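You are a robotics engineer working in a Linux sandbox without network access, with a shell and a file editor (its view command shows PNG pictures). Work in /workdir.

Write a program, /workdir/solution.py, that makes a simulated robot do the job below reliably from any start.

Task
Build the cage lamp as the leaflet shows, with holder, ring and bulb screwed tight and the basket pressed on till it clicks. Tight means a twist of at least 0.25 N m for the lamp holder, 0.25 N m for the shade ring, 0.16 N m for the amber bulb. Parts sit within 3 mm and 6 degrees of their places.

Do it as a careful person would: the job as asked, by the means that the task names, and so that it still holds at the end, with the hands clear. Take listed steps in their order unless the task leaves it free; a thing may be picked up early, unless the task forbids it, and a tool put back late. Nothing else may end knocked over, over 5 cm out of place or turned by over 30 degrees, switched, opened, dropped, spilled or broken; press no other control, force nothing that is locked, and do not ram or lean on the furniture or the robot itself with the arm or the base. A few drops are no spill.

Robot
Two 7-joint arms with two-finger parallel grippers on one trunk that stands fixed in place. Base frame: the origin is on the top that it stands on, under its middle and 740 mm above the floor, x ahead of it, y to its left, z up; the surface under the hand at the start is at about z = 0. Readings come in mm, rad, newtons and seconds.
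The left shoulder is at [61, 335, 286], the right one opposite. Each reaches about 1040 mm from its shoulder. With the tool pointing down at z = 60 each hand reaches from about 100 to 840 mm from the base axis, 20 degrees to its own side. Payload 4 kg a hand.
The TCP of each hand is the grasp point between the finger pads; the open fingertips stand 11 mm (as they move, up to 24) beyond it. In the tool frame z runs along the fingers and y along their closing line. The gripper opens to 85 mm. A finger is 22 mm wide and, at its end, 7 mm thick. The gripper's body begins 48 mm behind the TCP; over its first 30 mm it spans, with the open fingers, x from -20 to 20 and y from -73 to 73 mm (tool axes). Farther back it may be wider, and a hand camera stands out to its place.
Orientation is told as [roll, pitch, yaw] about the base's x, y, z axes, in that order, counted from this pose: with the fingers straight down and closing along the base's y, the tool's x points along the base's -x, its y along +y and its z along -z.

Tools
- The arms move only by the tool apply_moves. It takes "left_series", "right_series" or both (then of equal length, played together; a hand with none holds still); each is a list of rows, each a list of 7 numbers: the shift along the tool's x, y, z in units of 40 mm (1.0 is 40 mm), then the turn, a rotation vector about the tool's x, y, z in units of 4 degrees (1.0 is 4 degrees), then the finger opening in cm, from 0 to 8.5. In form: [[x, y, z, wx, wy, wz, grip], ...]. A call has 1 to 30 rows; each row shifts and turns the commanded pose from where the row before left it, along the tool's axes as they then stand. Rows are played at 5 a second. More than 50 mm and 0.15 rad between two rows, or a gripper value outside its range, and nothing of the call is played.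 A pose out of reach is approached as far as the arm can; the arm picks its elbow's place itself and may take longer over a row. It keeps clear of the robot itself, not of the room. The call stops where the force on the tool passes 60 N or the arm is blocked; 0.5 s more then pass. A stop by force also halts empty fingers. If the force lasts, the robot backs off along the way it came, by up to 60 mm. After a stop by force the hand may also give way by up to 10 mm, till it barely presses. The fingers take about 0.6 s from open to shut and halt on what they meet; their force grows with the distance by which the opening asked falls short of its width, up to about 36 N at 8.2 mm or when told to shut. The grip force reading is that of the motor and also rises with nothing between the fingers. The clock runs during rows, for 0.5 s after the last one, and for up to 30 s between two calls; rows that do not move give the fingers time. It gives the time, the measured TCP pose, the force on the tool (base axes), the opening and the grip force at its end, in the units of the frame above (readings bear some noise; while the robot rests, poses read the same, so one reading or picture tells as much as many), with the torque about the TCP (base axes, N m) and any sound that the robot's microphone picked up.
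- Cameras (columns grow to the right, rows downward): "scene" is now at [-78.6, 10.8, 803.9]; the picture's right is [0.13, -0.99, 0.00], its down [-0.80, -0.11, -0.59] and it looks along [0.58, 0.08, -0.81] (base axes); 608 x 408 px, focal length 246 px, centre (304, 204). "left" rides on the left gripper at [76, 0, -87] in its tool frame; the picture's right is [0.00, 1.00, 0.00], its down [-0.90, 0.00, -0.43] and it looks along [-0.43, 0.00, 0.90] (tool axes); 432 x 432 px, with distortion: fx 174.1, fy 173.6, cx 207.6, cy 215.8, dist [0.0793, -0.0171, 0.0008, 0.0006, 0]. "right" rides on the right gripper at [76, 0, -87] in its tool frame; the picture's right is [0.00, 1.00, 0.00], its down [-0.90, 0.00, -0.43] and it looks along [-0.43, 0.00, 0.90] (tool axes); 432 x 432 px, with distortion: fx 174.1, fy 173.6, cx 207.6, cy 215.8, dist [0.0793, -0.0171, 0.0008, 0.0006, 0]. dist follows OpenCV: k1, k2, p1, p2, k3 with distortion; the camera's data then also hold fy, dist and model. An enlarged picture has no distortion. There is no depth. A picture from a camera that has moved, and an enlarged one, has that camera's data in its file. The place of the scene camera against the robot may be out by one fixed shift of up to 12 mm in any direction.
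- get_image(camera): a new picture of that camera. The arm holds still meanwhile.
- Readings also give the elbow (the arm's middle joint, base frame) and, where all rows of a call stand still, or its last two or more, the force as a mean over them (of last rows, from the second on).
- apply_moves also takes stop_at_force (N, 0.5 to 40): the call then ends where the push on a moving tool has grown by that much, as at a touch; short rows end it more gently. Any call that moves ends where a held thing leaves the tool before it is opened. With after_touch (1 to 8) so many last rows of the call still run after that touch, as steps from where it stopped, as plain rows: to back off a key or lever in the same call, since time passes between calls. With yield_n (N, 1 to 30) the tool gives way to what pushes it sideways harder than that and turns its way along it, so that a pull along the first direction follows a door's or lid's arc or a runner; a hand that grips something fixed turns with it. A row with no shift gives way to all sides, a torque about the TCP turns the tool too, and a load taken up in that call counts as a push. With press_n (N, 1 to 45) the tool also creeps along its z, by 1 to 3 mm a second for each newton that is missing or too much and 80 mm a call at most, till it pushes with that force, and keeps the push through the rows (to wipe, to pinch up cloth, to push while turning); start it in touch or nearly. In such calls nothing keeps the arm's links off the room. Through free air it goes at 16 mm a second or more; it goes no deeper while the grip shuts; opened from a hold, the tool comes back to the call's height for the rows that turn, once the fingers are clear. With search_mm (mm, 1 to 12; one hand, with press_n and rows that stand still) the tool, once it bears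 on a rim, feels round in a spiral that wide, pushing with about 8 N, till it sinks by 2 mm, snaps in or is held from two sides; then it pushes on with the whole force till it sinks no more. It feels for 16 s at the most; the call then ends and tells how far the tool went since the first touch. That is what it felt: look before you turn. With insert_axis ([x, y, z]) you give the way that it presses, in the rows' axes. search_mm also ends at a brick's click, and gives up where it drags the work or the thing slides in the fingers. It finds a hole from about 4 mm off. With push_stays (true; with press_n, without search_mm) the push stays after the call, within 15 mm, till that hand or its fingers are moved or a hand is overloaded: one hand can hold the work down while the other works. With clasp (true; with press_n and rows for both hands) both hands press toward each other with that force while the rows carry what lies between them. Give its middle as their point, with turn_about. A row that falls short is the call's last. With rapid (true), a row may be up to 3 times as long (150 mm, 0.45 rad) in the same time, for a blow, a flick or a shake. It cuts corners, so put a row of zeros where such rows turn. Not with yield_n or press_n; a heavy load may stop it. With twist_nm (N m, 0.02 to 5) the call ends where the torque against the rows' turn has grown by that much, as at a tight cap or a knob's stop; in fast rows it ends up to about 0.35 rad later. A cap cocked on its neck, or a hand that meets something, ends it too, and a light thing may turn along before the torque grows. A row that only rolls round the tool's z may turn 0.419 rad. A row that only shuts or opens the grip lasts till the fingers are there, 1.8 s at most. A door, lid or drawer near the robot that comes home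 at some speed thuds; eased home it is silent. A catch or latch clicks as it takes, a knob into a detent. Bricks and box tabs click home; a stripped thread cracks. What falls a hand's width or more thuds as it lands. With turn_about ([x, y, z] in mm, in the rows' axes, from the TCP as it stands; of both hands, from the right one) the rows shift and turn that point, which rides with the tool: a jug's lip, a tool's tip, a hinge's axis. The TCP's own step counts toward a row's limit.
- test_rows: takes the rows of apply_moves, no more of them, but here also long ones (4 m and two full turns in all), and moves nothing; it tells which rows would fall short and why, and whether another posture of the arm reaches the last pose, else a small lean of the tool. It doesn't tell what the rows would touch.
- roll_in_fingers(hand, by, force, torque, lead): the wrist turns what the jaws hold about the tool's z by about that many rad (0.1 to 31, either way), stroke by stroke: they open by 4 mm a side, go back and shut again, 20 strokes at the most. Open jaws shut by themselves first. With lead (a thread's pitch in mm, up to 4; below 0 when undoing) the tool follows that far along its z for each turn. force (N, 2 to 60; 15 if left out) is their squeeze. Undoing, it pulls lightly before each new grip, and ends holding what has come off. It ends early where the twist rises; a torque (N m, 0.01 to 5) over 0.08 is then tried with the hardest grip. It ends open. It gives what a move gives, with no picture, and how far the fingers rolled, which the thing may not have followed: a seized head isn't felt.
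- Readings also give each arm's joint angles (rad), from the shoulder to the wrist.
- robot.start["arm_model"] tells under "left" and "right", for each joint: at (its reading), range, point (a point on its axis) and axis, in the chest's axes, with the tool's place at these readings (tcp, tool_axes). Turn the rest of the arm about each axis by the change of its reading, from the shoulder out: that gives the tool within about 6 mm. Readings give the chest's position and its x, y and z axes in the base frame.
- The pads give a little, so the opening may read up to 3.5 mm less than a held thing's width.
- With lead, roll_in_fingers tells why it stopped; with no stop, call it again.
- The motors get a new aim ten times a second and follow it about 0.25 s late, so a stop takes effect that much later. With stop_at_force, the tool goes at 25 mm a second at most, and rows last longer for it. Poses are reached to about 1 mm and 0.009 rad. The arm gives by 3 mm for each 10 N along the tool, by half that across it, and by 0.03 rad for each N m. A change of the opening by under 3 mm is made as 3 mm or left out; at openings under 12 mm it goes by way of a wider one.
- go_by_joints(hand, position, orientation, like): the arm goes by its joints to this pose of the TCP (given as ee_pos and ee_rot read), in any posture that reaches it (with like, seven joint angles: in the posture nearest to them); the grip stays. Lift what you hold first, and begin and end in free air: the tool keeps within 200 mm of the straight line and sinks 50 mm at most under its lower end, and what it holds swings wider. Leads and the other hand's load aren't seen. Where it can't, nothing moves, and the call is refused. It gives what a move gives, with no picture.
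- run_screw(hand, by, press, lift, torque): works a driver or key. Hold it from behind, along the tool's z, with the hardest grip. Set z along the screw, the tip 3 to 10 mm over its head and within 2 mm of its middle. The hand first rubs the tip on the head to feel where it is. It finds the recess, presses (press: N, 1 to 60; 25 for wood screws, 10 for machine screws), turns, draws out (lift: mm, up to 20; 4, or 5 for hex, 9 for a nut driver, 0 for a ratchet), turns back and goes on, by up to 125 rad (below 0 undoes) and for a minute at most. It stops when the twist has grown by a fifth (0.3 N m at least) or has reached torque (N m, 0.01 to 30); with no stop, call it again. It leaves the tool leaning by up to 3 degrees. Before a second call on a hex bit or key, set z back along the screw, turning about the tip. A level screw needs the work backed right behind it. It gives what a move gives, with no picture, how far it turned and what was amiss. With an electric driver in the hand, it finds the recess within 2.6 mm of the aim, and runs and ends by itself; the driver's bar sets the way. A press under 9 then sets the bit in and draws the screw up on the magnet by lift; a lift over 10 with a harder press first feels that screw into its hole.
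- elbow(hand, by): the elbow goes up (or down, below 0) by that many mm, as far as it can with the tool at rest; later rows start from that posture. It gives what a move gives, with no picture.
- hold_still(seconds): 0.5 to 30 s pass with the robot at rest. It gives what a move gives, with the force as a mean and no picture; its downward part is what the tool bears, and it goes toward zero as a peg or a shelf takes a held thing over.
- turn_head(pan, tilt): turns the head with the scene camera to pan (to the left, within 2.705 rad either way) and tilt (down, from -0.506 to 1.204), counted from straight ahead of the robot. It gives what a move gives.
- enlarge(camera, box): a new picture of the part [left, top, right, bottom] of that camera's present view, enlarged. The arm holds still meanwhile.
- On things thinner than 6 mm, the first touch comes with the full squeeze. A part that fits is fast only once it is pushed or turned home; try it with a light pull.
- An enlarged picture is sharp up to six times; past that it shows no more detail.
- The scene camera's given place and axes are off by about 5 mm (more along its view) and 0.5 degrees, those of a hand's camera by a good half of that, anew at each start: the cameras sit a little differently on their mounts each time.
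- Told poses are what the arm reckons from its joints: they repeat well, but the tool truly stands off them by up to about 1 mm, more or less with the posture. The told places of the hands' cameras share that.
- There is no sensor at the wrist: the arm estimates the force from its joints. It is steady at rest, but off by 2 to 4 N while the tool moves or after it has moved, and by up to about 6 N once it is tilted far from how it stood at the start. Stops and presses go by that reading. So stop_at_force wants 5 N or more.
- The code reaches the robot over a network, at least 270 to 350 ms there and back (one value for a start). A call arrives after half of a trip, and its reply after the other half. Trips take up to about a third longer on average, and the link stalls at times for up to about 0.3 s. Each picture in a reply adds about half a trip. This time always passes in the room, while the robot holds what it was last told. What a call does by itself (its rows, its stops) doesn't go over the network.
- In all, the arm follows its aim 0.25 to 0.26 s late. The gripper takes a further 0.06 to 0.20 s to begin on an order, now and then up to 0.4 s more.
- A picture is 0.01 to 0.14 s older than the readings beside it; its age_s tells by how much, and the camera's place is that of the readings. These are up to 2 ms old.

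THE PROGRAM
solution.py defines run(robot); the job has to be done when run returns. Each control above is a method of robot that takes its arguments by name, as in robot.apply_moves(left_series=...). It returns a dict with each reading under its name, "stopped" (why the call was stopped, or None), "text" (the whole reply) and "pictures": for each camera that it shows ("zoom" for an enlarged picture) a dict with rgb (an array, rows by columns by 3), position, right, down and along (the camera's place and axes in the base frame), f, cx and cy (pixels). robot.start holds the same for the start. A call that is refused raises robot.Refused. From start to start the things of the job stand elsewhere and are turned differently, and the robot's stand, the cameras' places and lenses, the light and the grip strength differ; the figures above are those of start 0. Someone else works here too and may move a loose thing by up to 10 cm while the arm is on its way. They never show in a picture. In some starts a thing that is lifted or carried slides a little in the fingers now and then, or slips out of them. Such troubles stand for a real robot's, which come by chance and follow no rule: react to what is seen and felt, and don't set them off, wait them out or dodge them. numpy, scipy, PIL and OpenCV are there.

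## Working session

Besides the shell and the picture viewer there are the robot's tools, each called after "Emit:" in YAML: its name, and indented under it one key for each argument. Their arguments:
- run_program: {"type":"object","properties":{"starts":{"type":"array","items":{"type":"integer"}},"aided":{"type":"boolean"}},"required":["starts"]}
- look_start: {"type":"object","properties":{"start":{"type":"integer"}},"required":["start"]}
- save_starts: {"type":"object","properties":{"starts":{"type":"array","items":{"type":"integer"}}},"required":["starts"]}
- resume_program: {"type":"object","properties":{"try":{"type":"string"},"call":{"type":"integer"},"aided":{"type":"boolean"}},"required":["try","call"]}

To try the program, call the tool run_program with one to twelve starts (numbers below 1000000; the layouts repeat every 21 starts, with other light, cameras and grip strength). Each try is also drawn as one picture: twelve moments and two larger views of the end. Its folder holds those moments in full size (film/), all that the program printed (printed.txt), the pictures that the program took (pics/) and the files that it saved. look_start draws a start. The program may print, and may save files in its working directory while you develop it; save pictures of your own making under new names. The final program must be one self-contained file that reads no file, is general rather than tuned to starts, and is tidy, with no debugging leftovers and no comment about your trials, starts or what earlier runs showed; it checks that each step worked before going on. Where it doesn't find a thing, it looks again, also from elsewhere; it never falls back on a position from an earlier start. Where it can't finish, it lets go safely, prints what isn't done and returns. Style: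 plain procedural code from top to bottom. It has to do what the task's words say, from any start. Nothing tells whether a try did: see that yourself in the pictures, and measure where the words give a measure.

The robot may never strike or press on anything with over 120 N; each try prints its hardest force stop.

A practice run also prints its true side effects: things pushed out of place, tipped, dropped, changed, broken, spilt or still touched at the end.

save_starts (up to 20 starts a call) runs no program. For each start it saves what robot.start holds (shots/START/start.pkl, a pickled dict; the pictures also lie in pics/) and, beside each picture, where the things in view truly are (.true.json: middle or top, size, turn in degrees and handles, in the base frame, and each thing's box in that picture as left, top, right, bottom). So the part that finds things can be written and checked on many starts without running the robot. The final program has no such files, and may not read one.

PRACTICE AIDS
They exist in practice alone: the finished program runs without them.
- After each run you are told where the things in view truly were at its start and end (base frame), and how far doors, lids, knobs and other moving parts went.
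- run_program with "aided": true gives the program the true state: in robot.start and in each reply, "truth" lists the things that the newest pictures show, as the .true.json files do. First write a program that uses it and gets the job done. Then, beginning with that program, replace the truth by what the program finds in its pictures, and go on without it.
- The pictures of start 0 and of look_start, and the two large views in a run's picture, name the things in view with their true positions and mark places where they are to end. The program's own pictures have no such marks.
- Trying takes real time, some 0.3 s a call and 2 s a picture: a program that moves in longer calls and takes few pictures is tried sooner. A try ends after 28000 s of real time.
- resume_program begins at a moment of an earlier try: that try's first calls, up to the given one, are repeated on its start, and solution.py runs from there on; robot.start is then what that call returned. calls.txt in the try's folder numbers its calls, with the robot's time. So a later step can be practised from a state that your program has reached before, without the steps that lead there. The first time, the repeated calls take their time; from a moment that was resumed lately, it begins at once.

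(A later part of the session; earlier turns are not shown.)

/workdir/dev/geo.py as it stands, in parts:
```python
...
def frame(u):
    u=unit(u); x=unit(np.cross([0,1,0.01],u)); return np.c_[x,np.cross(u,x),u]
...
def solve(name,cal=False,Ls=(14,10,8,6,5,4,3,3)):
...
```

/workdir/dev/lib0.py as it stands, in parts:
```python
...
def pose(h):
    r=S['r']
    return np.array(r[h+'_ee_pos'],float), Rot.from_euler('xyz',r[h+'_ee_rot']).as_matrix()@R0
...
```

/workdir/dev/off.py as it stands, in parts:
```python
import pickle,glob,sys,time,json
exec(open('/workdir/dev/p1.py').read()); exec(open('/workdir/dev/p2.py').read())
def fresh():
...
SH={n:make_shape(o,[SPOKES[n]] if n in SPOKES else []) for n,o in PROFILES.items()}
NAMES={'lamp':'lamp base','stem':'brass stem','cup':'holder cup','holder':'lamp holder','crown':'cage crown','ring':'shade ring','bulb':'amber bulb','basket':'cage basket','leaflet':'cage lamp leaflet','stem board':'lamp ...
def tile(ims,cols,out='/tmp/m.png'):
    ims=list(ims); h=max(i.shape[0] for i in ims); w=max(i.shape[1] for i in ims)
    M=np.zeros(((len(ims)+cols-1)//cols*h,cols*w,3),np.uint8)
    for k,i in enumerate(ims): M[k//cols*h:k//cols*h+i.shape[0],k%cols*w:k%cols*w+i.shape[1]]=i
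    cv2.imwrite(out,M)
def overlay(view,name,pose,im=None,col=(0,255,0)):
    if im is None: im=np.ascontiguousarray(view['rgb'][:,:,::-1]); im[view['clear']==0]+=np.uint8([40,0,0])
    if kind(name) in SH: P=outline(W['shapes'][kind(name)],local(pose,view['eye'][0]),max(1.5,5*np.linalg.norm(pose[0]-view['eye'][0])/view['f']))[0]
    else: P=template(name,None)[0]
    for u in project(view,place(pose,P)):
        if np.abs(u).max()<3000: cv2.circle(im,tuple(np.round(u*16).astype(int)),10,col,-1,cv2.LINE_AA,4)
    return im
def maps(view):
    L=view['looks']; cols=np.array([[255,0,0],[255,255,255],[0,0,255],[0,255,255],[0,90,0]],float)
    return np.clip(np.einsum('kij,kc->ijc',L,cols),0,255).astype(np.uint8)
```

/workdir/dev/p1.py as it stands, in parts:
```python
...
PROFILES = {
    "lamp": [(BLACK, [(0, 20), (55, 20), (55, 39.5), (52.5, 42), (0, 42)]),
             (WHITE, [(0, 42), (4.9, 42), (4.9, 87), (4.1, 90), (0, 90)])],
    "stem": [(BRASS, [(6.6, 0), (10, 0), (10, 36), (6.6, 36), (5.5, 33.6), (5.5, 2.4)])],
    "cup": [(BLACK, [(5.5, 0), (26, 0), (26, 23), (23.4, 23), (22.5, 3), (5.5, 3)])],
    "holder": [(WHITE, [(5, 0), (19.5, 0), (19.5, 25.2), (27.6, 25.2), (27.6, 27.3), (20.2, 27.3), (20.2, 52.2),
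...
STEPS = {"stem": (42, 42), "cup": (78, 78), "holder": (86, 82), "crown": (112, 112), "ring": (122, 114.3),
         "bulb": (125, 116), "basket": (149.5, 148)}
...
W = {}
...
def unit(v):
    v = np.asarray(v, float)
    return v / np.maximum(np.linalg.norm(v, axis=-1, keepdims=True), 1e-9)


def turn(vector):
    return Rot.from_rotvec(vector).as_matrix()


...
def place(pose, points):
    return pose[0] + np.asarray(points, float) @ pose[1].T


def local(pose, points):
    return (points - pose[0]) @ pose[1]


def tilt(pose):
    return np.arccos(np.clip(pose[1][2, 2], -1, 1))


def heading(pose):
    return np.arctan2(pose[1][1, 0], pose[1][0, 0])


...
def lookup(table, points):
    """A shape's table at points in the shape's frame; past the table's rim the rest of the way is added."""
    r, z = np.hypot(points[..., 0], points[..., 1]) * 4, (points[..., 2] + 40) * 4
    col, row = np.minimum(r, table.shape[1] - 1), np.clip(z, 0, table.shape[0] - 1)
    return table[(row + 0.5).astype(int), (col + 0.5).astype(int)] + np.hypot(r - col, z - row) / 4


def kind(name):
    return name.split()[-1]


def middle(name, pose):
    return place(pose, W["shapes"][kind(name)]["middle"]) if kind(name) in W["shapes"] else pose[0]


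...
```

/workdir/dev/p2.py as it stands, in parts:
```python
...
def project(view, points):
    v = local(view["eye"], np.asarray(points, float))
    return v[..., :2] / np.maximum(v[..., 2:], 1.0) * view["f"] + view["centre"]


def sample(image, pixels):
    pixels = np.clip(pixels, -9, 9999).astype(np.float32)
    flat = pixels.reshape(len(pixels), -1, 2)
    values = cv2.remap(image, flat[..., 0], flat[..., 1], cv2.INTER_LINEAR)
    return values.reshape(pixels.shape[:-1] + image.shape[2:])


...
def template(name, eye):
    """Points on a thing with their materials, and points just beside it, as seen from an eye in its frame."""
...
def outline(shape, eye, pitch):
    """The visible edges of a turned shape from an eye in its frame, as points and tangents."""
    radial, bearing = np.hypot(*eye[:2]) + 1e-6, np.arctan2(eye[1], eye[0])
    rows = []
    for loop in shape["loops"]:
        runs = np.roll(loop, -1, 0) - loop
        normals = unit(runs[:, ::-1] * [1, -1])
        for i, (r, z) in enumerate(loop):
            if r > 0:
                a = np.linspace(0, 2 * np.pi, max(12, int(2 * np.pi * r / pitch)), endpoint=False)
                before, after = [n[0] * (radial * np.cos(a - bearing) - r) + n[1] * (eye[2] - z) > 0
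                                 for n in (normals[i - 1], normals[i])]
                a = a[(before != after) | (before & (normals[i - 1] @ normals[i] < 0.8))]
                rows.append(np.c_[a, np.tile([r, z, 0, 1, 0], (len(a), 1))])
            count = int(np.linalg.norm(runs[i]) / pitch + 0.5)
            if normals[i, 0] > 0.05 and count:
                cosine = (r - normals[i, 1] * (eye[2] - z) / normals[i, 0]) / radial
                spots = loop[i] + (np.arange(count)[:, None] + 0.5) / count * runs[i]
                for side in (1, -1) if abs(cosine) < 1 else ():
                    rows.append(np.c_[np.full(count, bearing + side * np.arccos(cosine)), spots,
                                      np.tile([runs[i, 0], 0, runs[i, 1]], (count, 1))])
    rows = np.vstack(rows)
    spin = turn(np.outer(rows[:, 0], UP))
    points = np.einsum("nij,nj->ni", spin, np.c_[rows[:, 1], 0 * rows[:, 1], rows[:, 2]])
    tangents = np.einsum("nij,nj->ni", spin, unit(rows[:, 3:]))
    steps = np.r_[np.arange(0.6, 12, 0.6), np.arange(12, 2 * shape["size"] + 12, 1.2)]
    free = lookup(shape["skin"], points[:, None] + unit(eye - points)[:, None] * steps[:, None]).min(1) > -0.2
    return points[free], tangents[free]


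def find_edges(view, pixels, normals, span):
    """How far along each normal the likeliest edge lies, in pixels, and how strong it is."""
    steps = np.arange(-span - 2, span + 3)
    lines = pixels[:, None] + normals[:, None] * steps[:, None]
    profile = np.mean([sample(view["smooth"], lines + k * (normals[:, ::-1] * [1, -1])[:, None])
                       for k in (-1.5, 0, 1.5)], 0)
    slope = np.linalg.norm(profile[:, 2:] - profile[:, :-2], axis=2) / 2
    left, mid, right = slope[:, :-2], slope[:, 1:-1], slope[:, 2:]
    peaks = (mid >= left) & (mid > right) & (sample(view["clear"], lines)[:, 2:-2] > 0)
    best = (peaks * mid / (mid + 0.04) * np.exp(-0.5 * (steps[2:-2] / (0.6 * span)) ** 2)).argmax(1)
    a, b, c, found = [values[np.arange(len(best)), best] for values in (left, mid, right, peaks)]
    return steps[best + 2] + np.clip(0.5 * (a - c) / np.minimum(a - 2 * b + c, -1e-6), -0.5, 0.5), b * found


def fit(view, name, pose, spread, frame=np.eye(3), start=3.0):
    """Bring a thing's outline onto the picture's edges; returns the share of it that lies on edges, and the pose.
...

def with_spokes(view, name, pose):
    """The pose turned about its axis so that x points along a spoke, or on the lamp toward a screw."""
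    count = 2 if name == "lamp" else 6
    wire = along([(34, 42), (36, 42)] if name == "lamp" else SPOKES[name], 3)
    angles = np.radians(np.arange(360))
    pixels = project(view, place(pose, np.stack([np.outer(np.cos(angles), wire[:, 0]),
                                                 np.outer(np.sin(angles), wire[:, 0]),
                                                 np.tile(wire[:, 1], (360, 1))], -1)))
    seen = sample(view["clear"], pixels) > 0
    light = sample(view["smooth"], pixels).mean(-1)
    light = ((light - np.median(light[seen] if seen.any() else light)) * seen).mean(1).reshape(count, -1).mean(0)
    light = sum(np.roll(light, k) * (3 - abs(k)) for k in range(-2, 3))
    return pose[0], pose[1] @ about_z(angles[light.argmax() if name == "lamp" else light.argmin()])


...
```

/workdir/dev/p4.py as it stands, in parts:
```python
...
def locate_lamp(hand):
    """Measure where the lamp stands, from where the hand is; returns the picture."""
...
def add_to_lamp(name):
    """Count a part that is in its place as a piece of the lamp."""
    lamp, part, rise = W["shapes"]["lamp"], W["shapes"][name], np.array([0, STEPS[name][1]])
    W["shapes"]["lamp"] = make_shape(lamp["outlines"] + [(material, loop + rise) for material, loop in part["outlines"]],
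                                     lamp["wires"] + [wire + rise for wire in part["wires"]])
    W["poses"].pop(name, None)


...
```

View /workdir/runs/016_start0/film.png

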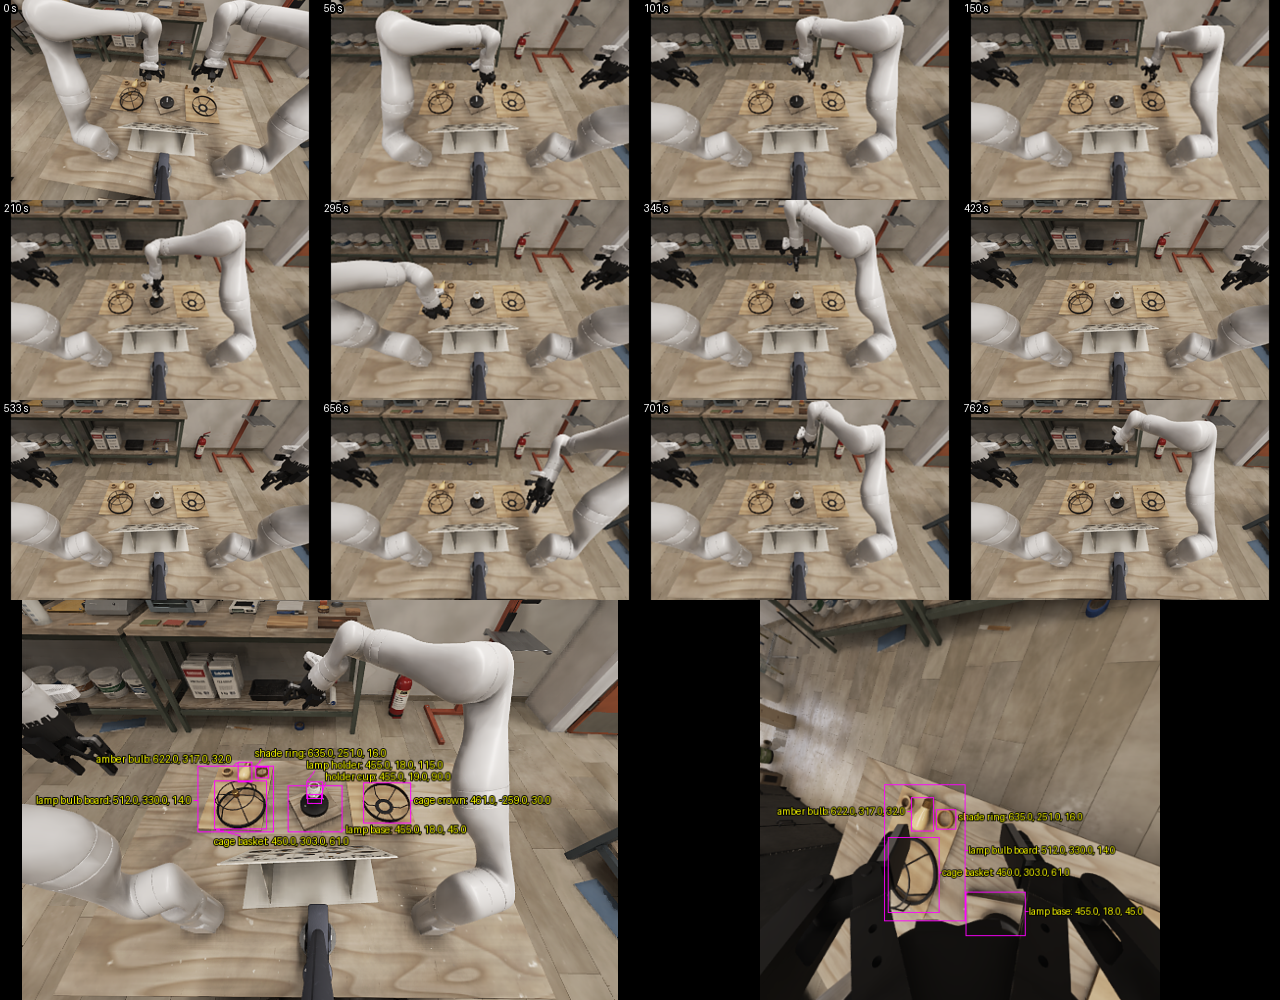

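```bash
cd /workdir; cat > dev/rep.py <<'EOF'
# offline replay of recorded perception calls
exec(open('/workdir/dev/off.py').read()); exec(open('/workdir/dev/p3.py').read()); exec(open('/workdir/dev/p4.py').read())
def fm(v, d=1): return np.round(np.asarray(v, float), d).tolist()
def ps(name, pose): return 'None' if pose is None else 'o%s m%s t%.1f h%.0f' % (fm(pose[0]), fm(middle(name, pose)), np.degrees(tilt(pose)), np.degrees(heading(pose)))
Q=[]; VIEWS=[]; _LS={}
def call(control,**a):
    c,args,r=Q.pop(0) if len(Q)>1 else Q[0]
    r=dict(r)
    if 'pictures' in r: r['pictures']={k:dict(p,rgb=cv2.imdecode(p['rgb'],1)) for k,p in r['pictures'].items()}
    if 'left_ee_pos' in r: W['now']=r
    return r
_prep=prepare
def prepare(v):
    v=_prep(v); VIEWS.append(v); return v
def load(path):
    R=pickle.load(open(path,'rb')); W.clear(); W.update(R['W']); W['shapes']=dict(SH); o,w=W.pop('lamp shape')
    n0=len(PROFILES['lamp']); key=len(o)
    if key not in _LS:
        for n in STEPS:
            if len(W['shapes']['lamp']['outlines'])>=len(o): break
            keep=dict(W['poses']); add_to_lamp(n); W['poses']=keep
        _LS[key]=W['shapes']['lamp']
    W['shapes']['lamp']=_LS[key]
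    Q[:]=R['calls']; VIEWS.clear(); return R
def T(R,n): return R['truth'].get(NAMES[n])
def C(R,n): return np.array(T(R,n)['centre'],float)
def recs(run,pat='*'): return sorted(glob.glob(f'/workdir/runs/{run}/R[0-9]*_{pat}.pkl'))
EOF
cat > /tmp/d.py <<'EOF'
exec(open('/workdir/dev/rep.py').read())
ims=[]
for p in recs('016_start0','locate_lamp')[:16]:
    R=load(p); v=locate_lamp(*R['args']); pose=W['poses']['lamp']
    s,free=fit(v,'lamp',pose,[3,3,6,0,0,0],start=1.5)
    print(p[-22:],v['rgb'].shape,round(v['f']),fm(v['eye'][0]),fm(pose[0]),round(s,2),fm(free[0]))
    ims.append(overlay(v,'lamp',pose))
tile(ims[6:12]+ims[12:15],3)
EOF
python3 /tmp/d.py; sed -n '/> put_on right call 100/,/see_on_lamp/p' runs/016_start0/log.txt | cut -c1-330
```

```text
0/R002_locate_lamp.pkl (432, 432, 3) 592 [384.0, 37.5, 239.3] [460.2, 26.9, -0.0] 0.52 [460.3, 26.7, -0.7]
0/R003_locate_lamp.pkl (432, 432, 3) 690 [456.1, 21.8, 328.7] [458.4, 26.3, -0.0] 0.55 [458.3, 26.2, -0.7]
0/R004_locate_lamp.pkl (432, 432, 3) 714 [506.9, -90.9, 258.5] [460.3, 20.8, -0.0] 0.33 [460.6, 20.5, 0.8]
0/R005_locate_lamp.pkl (432, 432, 3) 592 [536.0, 10.8, 239.0] [461.8, 21.0, -0.0] 0.58 [461.3, 20.0, 0.7]
0/R006_locate_lamp.pkl (432, 432, 3) 690 [465.9, 26.2, 328.7] [461.3, 21.5, -0.0] 0.55 [460.9, 21.6, -0.4]
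0/R007_locate_lamp.pkl (432, 432, 3) 714 [413.9, 138.5, 259.0] [462.5, 25.1, -0.0] 0.49 [462.6, 24.7, -0.5]
0/R008_locate_lamp.pkl (432, 432, 3) 592 [437.3, -49.0, 238.9] [458.9, 23.7, 0.0] 0.75 [458.8, 23.7, 0.2]
0/R009_locate_lamp.pkl (432, 432, 3) 677 [463.7, 18.5, 328.9] [459.1, 22.0, -0.0] 0.69 [459.1, 22.0, -0.8]
0/R010_locate_lamp.pkl (432, 432, 3) 714 [583.1, 47.5, 257.9] [460.4, 21.7, -0.0] 0.5 [460.8, 21.4, 1.8]
0/R011_locate_lamp.pkl (432, 432, 3) 592 [484.9, 93.3, 238.7] [461.9, 22.5, -0.0] 0.43 [462.2, 22.4, -0.0]
0/R012_locate_lamp.pkl (432, 432, 3) 678 [457.9, 26.9, 328.6] [462.3, 25.0, -0.0] 0.39 [462.4, 24.7, -0.9]
0/R013_locate_lamp.pkl (432, 432, 3) 714 [339.5, -1.0, 259.3] [461.4, 25.0, -0.0] 0.66 [461.4, 25.0, 0.0]
0/R018_locate_lamp.pkl (432, 432, 3) 621 [384.6, 24.8, 248.0] [459.3, 23.9, 0.0] 0.44 [459.3, 23.9, 0.3]
0/R024_locate_lamp.pkl (432, 432, 3) 592 [412.5, 75.6, 237.8] [459.1, 26.6, 0.0] 0.3 [458.9, 26.5, 1.4]
0/R030_locate_lamp.pkl (432, 432, 3) 688 [408.6, 79.5, 279.9] [459.6, 24.7, 0.0] 0.4 [459.9, 24.6, 0.6]
> put_on right call 100
  101 t206 go_by r  [459.2, 23.6, 194.1] [0.2, -0.1, -49.2] F [1.8, -1.1, -1.8] Mz -0.1 w 38.9 35.8 [0.57, 0.64, -0.27, 1.35, 0.18, 1.17, 1.43]  
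= see_in_hand right holder R029_see_in_hand was [-0.1, 1.0, 57.8] now [-0.7, 0.3, 57.6] d0.1 world o[460.1, 23.3, 136.5] m[460.2, 23.3, 164.7] t0.1 h131 TRUE holder [459.0, 24.0, 163.0] y165.0 t0
= locate_lamp right R030_locate_lamp o[459.6, 24.7, 0.0] m[459.6, 24.7, 60.5] t0.0 h116 TRUE lamp [460.0, 22.0, 45.0] y-64.0 t0
  104 t208 apply r 1 [458.3, 25.3, 193.3] [0.2, -0.1, -49.2] F [2.0, -1.2, -2.3] Mz -0.01 w 38.9 35.6   
  105 t210 apply r 4 [458.7, 24.8, 162.5] [0.2, -0.1, -49.3] F [0.2, -1.0, -1.5] Mz 0.0 w 38.9 36.0   
  106 t212 apply r 5 [459.3, 25.0, 149.6] [0.2, -0.1, -49.3] F [0.8, 0.2, -0.4] Mz -0.06 w 38.9 36.2  stopped in row 5 (right hand): the force on the tool changed by as muc {'stopped in row 5 (right hand)': "the force on the tool changed by as much as was asked; the commanded pose now lies on the row's line, as far along as th"}
  107 t229 apply r 2 [455.6, 17.4, 144.9] [-0.1, -0.2, -48.9] F [-2.5, -9.8, 8.5] Mz 0.05 w 38.9 36.0   {'the right tool went since the first touch': '[-3.6, -7.7, -4.6]'}
  108 t230 apply r 2 [455.5, 17.3, 144.9] [-0.1, -0.2, -48.9] F [-0.1, -0.9, 0.2] Mz 0.02 w 38.9 35.2  stopped in row 2 (right hand): the force on the tool changed by as muc {'stopped in row 2 (right hand)': "the force on the tool changed by as much as was asked; the commanded pose now lies on the row's line, as far along as th"
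  109 t232 apply r 1 [455.5, 17.3, 144.8] [-0.1, -0.2, -48.9] F [0.2, -0.9, -0.3] Mz 0.01 w 60.0 0.1   
  110 t234 apply r 7 [455.6, 17.8, 235.3] [-0.1, -0.2, -48.9] F [-0.5, 0.6, -2.3] Mz -0.16 w 60.0 0.0   
!! locate_lamp the lamp is not where it stood
= locate_lamp right  o[459.6, 24.7, 0.0] m[459.6, 24.7, 60.5] t0.0 h116 TRUE lamp [455.0, 18.0, 45.0] y-63.0 t0
!! see_on_lamp the lamp is not where it stood
```

View /tmp/m.png

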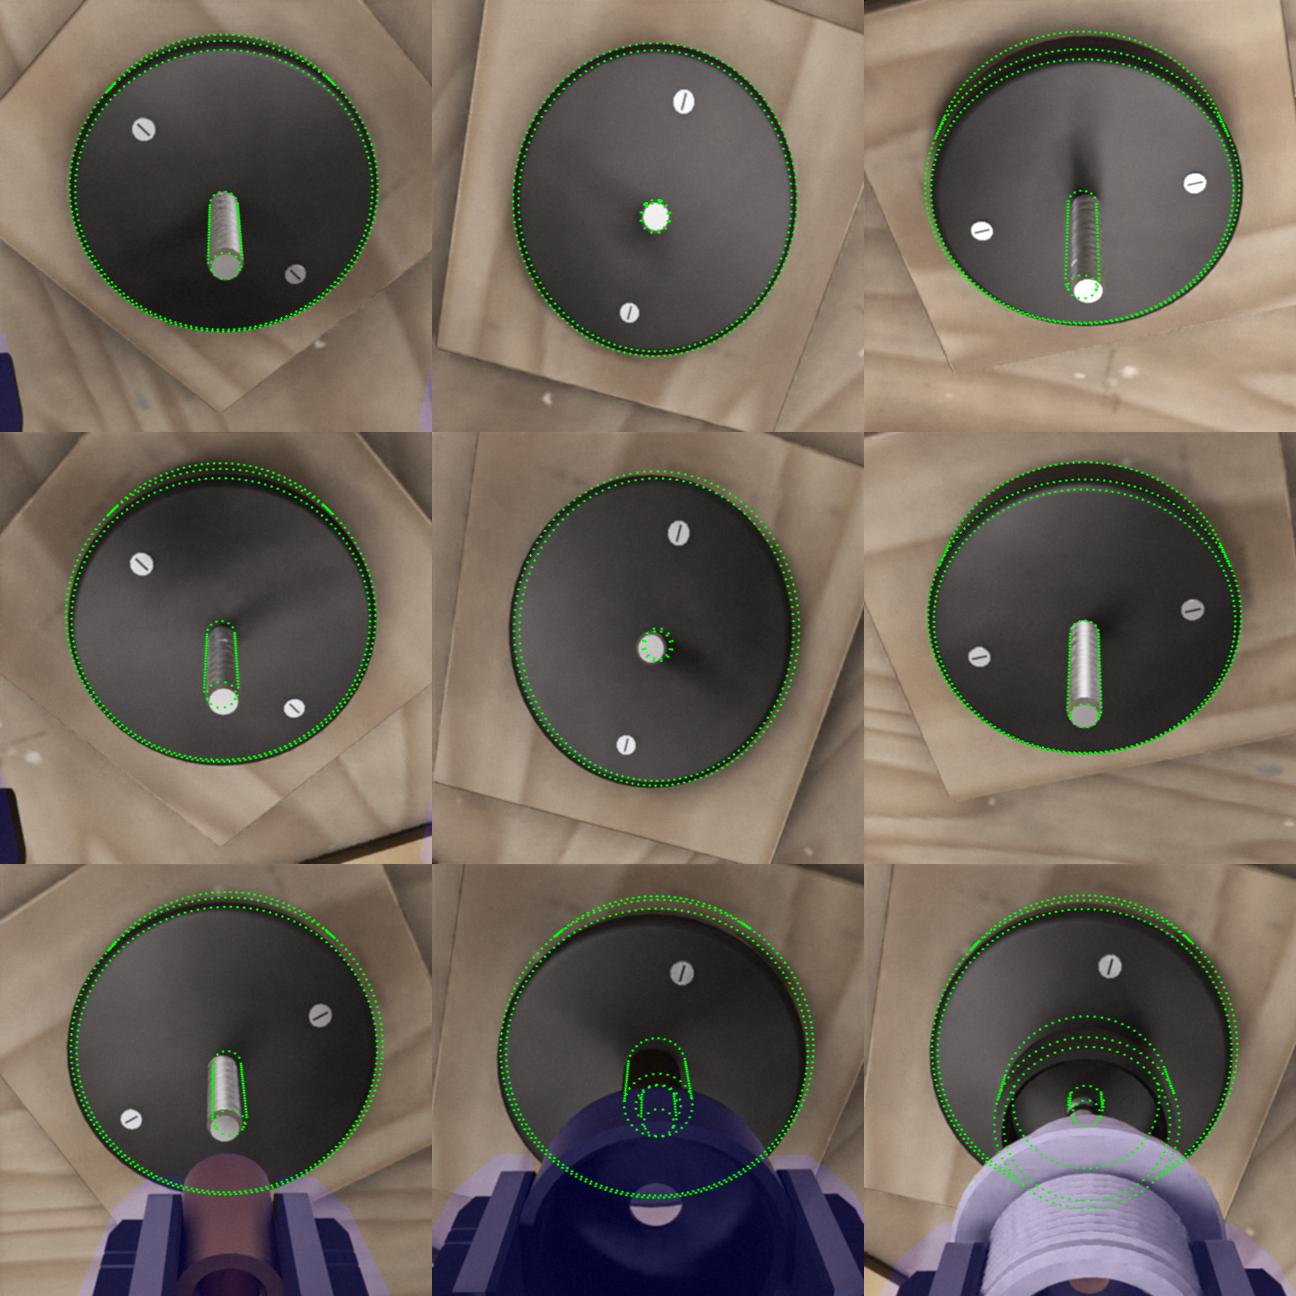

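```bash
cd /workdir; python3 - <<'EOF'
s=open('dev/p2.py').read()
s=s.replace('''    """The visible edges of a turned shape from an eye in its frame, as points and tangents."""''','''    """The visible edges of a turned shape from an eye in its frame: points, directions across the edge, and the
    materials that are seen before and behind it in that direction (-1 for the background)."""''')
s=s.replace('''(normals[i - 1] @ normals[i] < 0.8))]''','''(normals[i - 1] @ normals[i] < 0.6))]''')
s=s.replace('''    free = lookup(shape["skin"], points[:, None] + unit(eye - points)[:, None] * steps[:, None]).min(1) > -0.2
    return points[free], tangents[free]
''','''    free = lookup(shape["skin"], points[:, None] + unit(eye - points)[:, None] * steps[:, None]).min(1) > -0.2
    points, tangents = points[free], tangents[free]
    across = unit(np.cross(points - eye, tangents))
    sides = []
    for beside in (points - 0.7 * across, points + 0.7 * across):
        rays = beside[:, None] + unit(beside - eye)[:, None] * np.r_[-steps[20::-1], 0, steps][:, None]
        inside = lookup(shape["skin"], rays) <= 0
        hits = rays[np.arange(len(rays)), inside.argmax(1)]
        sides.append(np.where(inside.any(1), lookup(shape["paint"], hits).round().astype(int) - 1, -1))
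    return points, across, np.array(sides).T
''')
a=s.index('def find_edges'); b=s.index('def with_spokes')
s=s[:a]+'''def find_edges(view, pixels, normals, sides, span):
    """How far along each normal the likeliest edge between these materials lies, in pixels, and how sure it is."""
    steps = np.arange(-span - 3, span + 4)
    lines = pixels[:, None] + normals[:, None] * steps[:, None]
    profile = np.mean([sample(view["smooth"], lines + k * (normals[:, ::-1] * [1, -1])[:, None])
                       for k in (-1.5, 0, 1.5)], 0)
    slope = np.linalg.norm(profile[:, 3:-1] - profile[:, 1:-3], axis=2) / 2
    left, mid, right = slope[:, :-2], slope[:, 1:-1], slope[:, 2:]
    looks = np.array([sample(look, lines) for look in view["looks"]])
    rows, fitting = np.arange(len(pixels)), 1.0
    for own, other, part in ((sides[:, 0], sides[:, 1], np.s_[:-6]), (sides[:, 1], sides[:, 0], np.s_[6:])):
        fitting = fitting * np.where(own[:, None] < 0, 1 - 0.6 * looks[other, rows], 0.2 + 0.8 * looks[own, rows])[:, part]
    peaks = (mid >= left) & (mid > right) & (sample(view["clear"], lines)[:, 3:-3] > 0)
    sure = peaks * fitting * mid ** 2 / (mid ** 2 + np.where(sides[:, :1] == sides[:, 1:], 0.015, 0.03) ** 2)
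    best = (sure * np.exp(-0.5 * (steps[3:-3] / (0.7 * span)) ** 2)).argmax(1)
    a, b, c, sure = [values[rows, best] for values in (left, mid, right, sure)]
    return steps[best + 3] + np.clip(0.5 * (a - c) / np.minimum(a - 2 * b + c, -1e-6), -0.5, 0.5), sure


def fit(view, name, pose, spread, frame=np.eye(3), start=3.0):
    """Bring a thing's outline onto the picture's edges; returns the share of it that lies on edges, and the pose.

    spread says how far it may shift along and turn about the frame's axes; start is the first search's width in mm.
    """
    shape, spread = W["shapes"][name], np.maximum(spread, 1e-5)
    scale = view["f"] / np.linalg.norm(middle(name, pose) - view["eye"][0])
    inner = cv2.erode(view["clear"], np.ones((9, 9), np.uint8), borderValue=0)
    total, share = np.zeros(6), 0.0
    for i, span in enumerate(np.geomspace(max(start * scale, 4), 3, 9).round().astype(int)):
        if i % 3 == 0:
            edges = outline(shape, local(pose, view["eye"][0]), max(shape["size"] / 25, 3 / scale))
        seen = sample(inner, project(view, place(pose, edges[0]))) > 0 if len(edges[0]) else np.zeros(0, bool)
        if seen.sum() < 20:
            return 0.0, pose
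        points, across, sides = place(pose, edges[0][seen]), edges[1][seen] @ pose[1].T, edges[2][seen]
        pixels = project(view, points)
        normals = unit(local(view["eye"], view["eye"][0] + across)[:, :2])
        offsets, trust = find_edges(view, pixels, normals, sides, span)
        worth = np.where(sides[:, 0] == sides[:, 1], 0.4, 1.0)
        pivot = middle(name, pose)
        moves = [axis + 0 * points for axis in frame.T] + [np.cross(axis, points - pivot) for axis in frame.T]
        slopes = np.array([((project(view, points + 0.001 * m) - pixels) * normals).sum(1) * 1000 for m in moves]).T
        step = np.zeros(6)
        for _ in range(4):
            weights = worth * trust / (1 + ((offsets - slopes @ step) / (0.4 * span)) ** 2) ** 2 / 3
            step = np.linalg.solve(slopes.T * weights @ slopes + np.diag(spread ** -2.0),
                                   slopes.T @ (weights * offsets) - total / spread ** 2)
        total += step
        spin = turn(frame @ step[3:])
        pose = pivot + frame @ step[:3] + spin @ (pose[0] - pivot), spin @ pose[1]
        near = np.exp(-0.5 * ((offsets - slopes @ step) / max(1.2, 0.35 * scale)) ** 2)
        share = np.average(np.sqrt(trust) * near, weights=worth)
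    return share, pose


'''+s[b:]
open('dev/p2.py','w').write(s)
s=open('dev/off.py').read()
a=s.index('def overlay'); b=s.index('def maps')
s=s[:a]+'''def overlay(view,name,pose,im=None,col=(0,255,0)):
    if im is None: im=np.ascontiguousarray(view['rgb'][:,:,::-1]); im[view['clear']==0]=np.minimum(im[view['clear']==0],215)+np.uint8([40,0,0])
    if pose is None: return im
    if kind(name) in SH: P,_,S=outline(W['shapes'][kind(name)],local(pose,view['eye'][0]),max(1.0,6*np.linalg.norm(pose[0]-view['eye'][0])/view['f']))
    else: P=template(name,None)[0]; S=np.zeros((len(P),2))
    for u,sd in zip(project(view,place(pose,P)),S):
        if np.abs(u).max()<3000: cv2.circle(im,tuple(np.round(u*16).astype(int)),8,col if sd[0]!=sd[1] else (0,0,255),-1,cv2.LINE_AA,4)
    return im
'''+s[b:]
open('dev/off.py','w').write(s)
EOF
python3 /tmp/d.py
```

```text
0/R002_locate_lamp.pkl (432, 432, 3) 592 [384.0, 37.5, 239.3] [460.2, 26.4, -0.0] 0.87 [461.8, 24.8, -3.9]
0/R003_locate_lamp.pkl (432, 432, 3) 690 [456.1, 21.8, 328.7] [459.0, 25.7, -0.0] 0.9 [458.5, 24.8, -4.6]
0/R004_locate_lamp.pkl (432, 432, 3) 714 [506.9, -90.9, 258.5] [458.7, 21.2, -0.0] 0.81 [456.3, 23.5, -4.4]
0/R005_locate_lamp.pkl (432, 432, 3) 592 [536.0, 10.8, 239.0] [460.3, 20.2, -0.0] 0.81 [457.6, 20.4, -3.9]
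0/R006_locate_lamp.pkl (432, 432, 3) 690 [465.9, 26.2, 328.7] [461.2, 21.2, -0.0] 0.71 [461.0, 20.2, -4.7]
0/R007_locate_lamp.pkl (432, 432, 3) 714 [413.9, 138.5, 259.0] [461.6, 24.9, -0.0] 0.78 [462.9, 21.3, -4.4]
0/R008_locate_lamp.pkl (432, 432, 3) 592 [437.3, -49.0, 238.9] [458.9, 23.7, 0.0] 0.89 [458.9, 23.7, 0.2]
0/R009_locate_lamp.pkl (432, 432, 3) 677 [463.7, 18.5, 328.9] [459.2, 22.0, -0.0] 0.72 [459.2, 22.0, -0.7]
0/R010_locate_lamp.pkl (432, 432, 3) 714 [583.1, 47.5, 257.9] [459.5, 19.9, -0.0] 0.72 [459.1, 19.8, -0.6]
0/R011_locate_lamp.pkl (432, 432, 3) 592 [484.9, 93.3, 238.7] [461.7, 20.6, -0.0] 0.7 [461.7, 20.6, -0.0]
0/R012_locate_lamp.pkl (432, 432, 3) 678 [457.9, 26.9, 328.6] [461.4, 22.7, -0.0] 0.65 [461.3, 22.7, -0.7]
0/R013_locate_lamp.pkl (432, 432, 3) 714 [339.5, -1.0, 259.3] [461.3, 25.0, -0.0] 0.88 [461.4, 25.0, -0.1]
0/R018_locate_lamp.pkl (432, 432, 3) 621 [384.6, 24.8, 248.0] [460.7, 22.2, -0.0] 0.82 [460.8, 22.2, -0.4]
0/R024_locate_lamp.pkl (432, 432, 3) 592 [412.5, 75.6, 237.8] [460.8, 22.0, -0.0] 0.67 [460.8, 21.9, -0.7]
0/R030_locate_lamp.pkl (432, 432, 3) 688 [408.6, 79.5, 279.9] [459.7, 23.9, 0.0] 0.58 [460.5, 21.9, -0.9]
```

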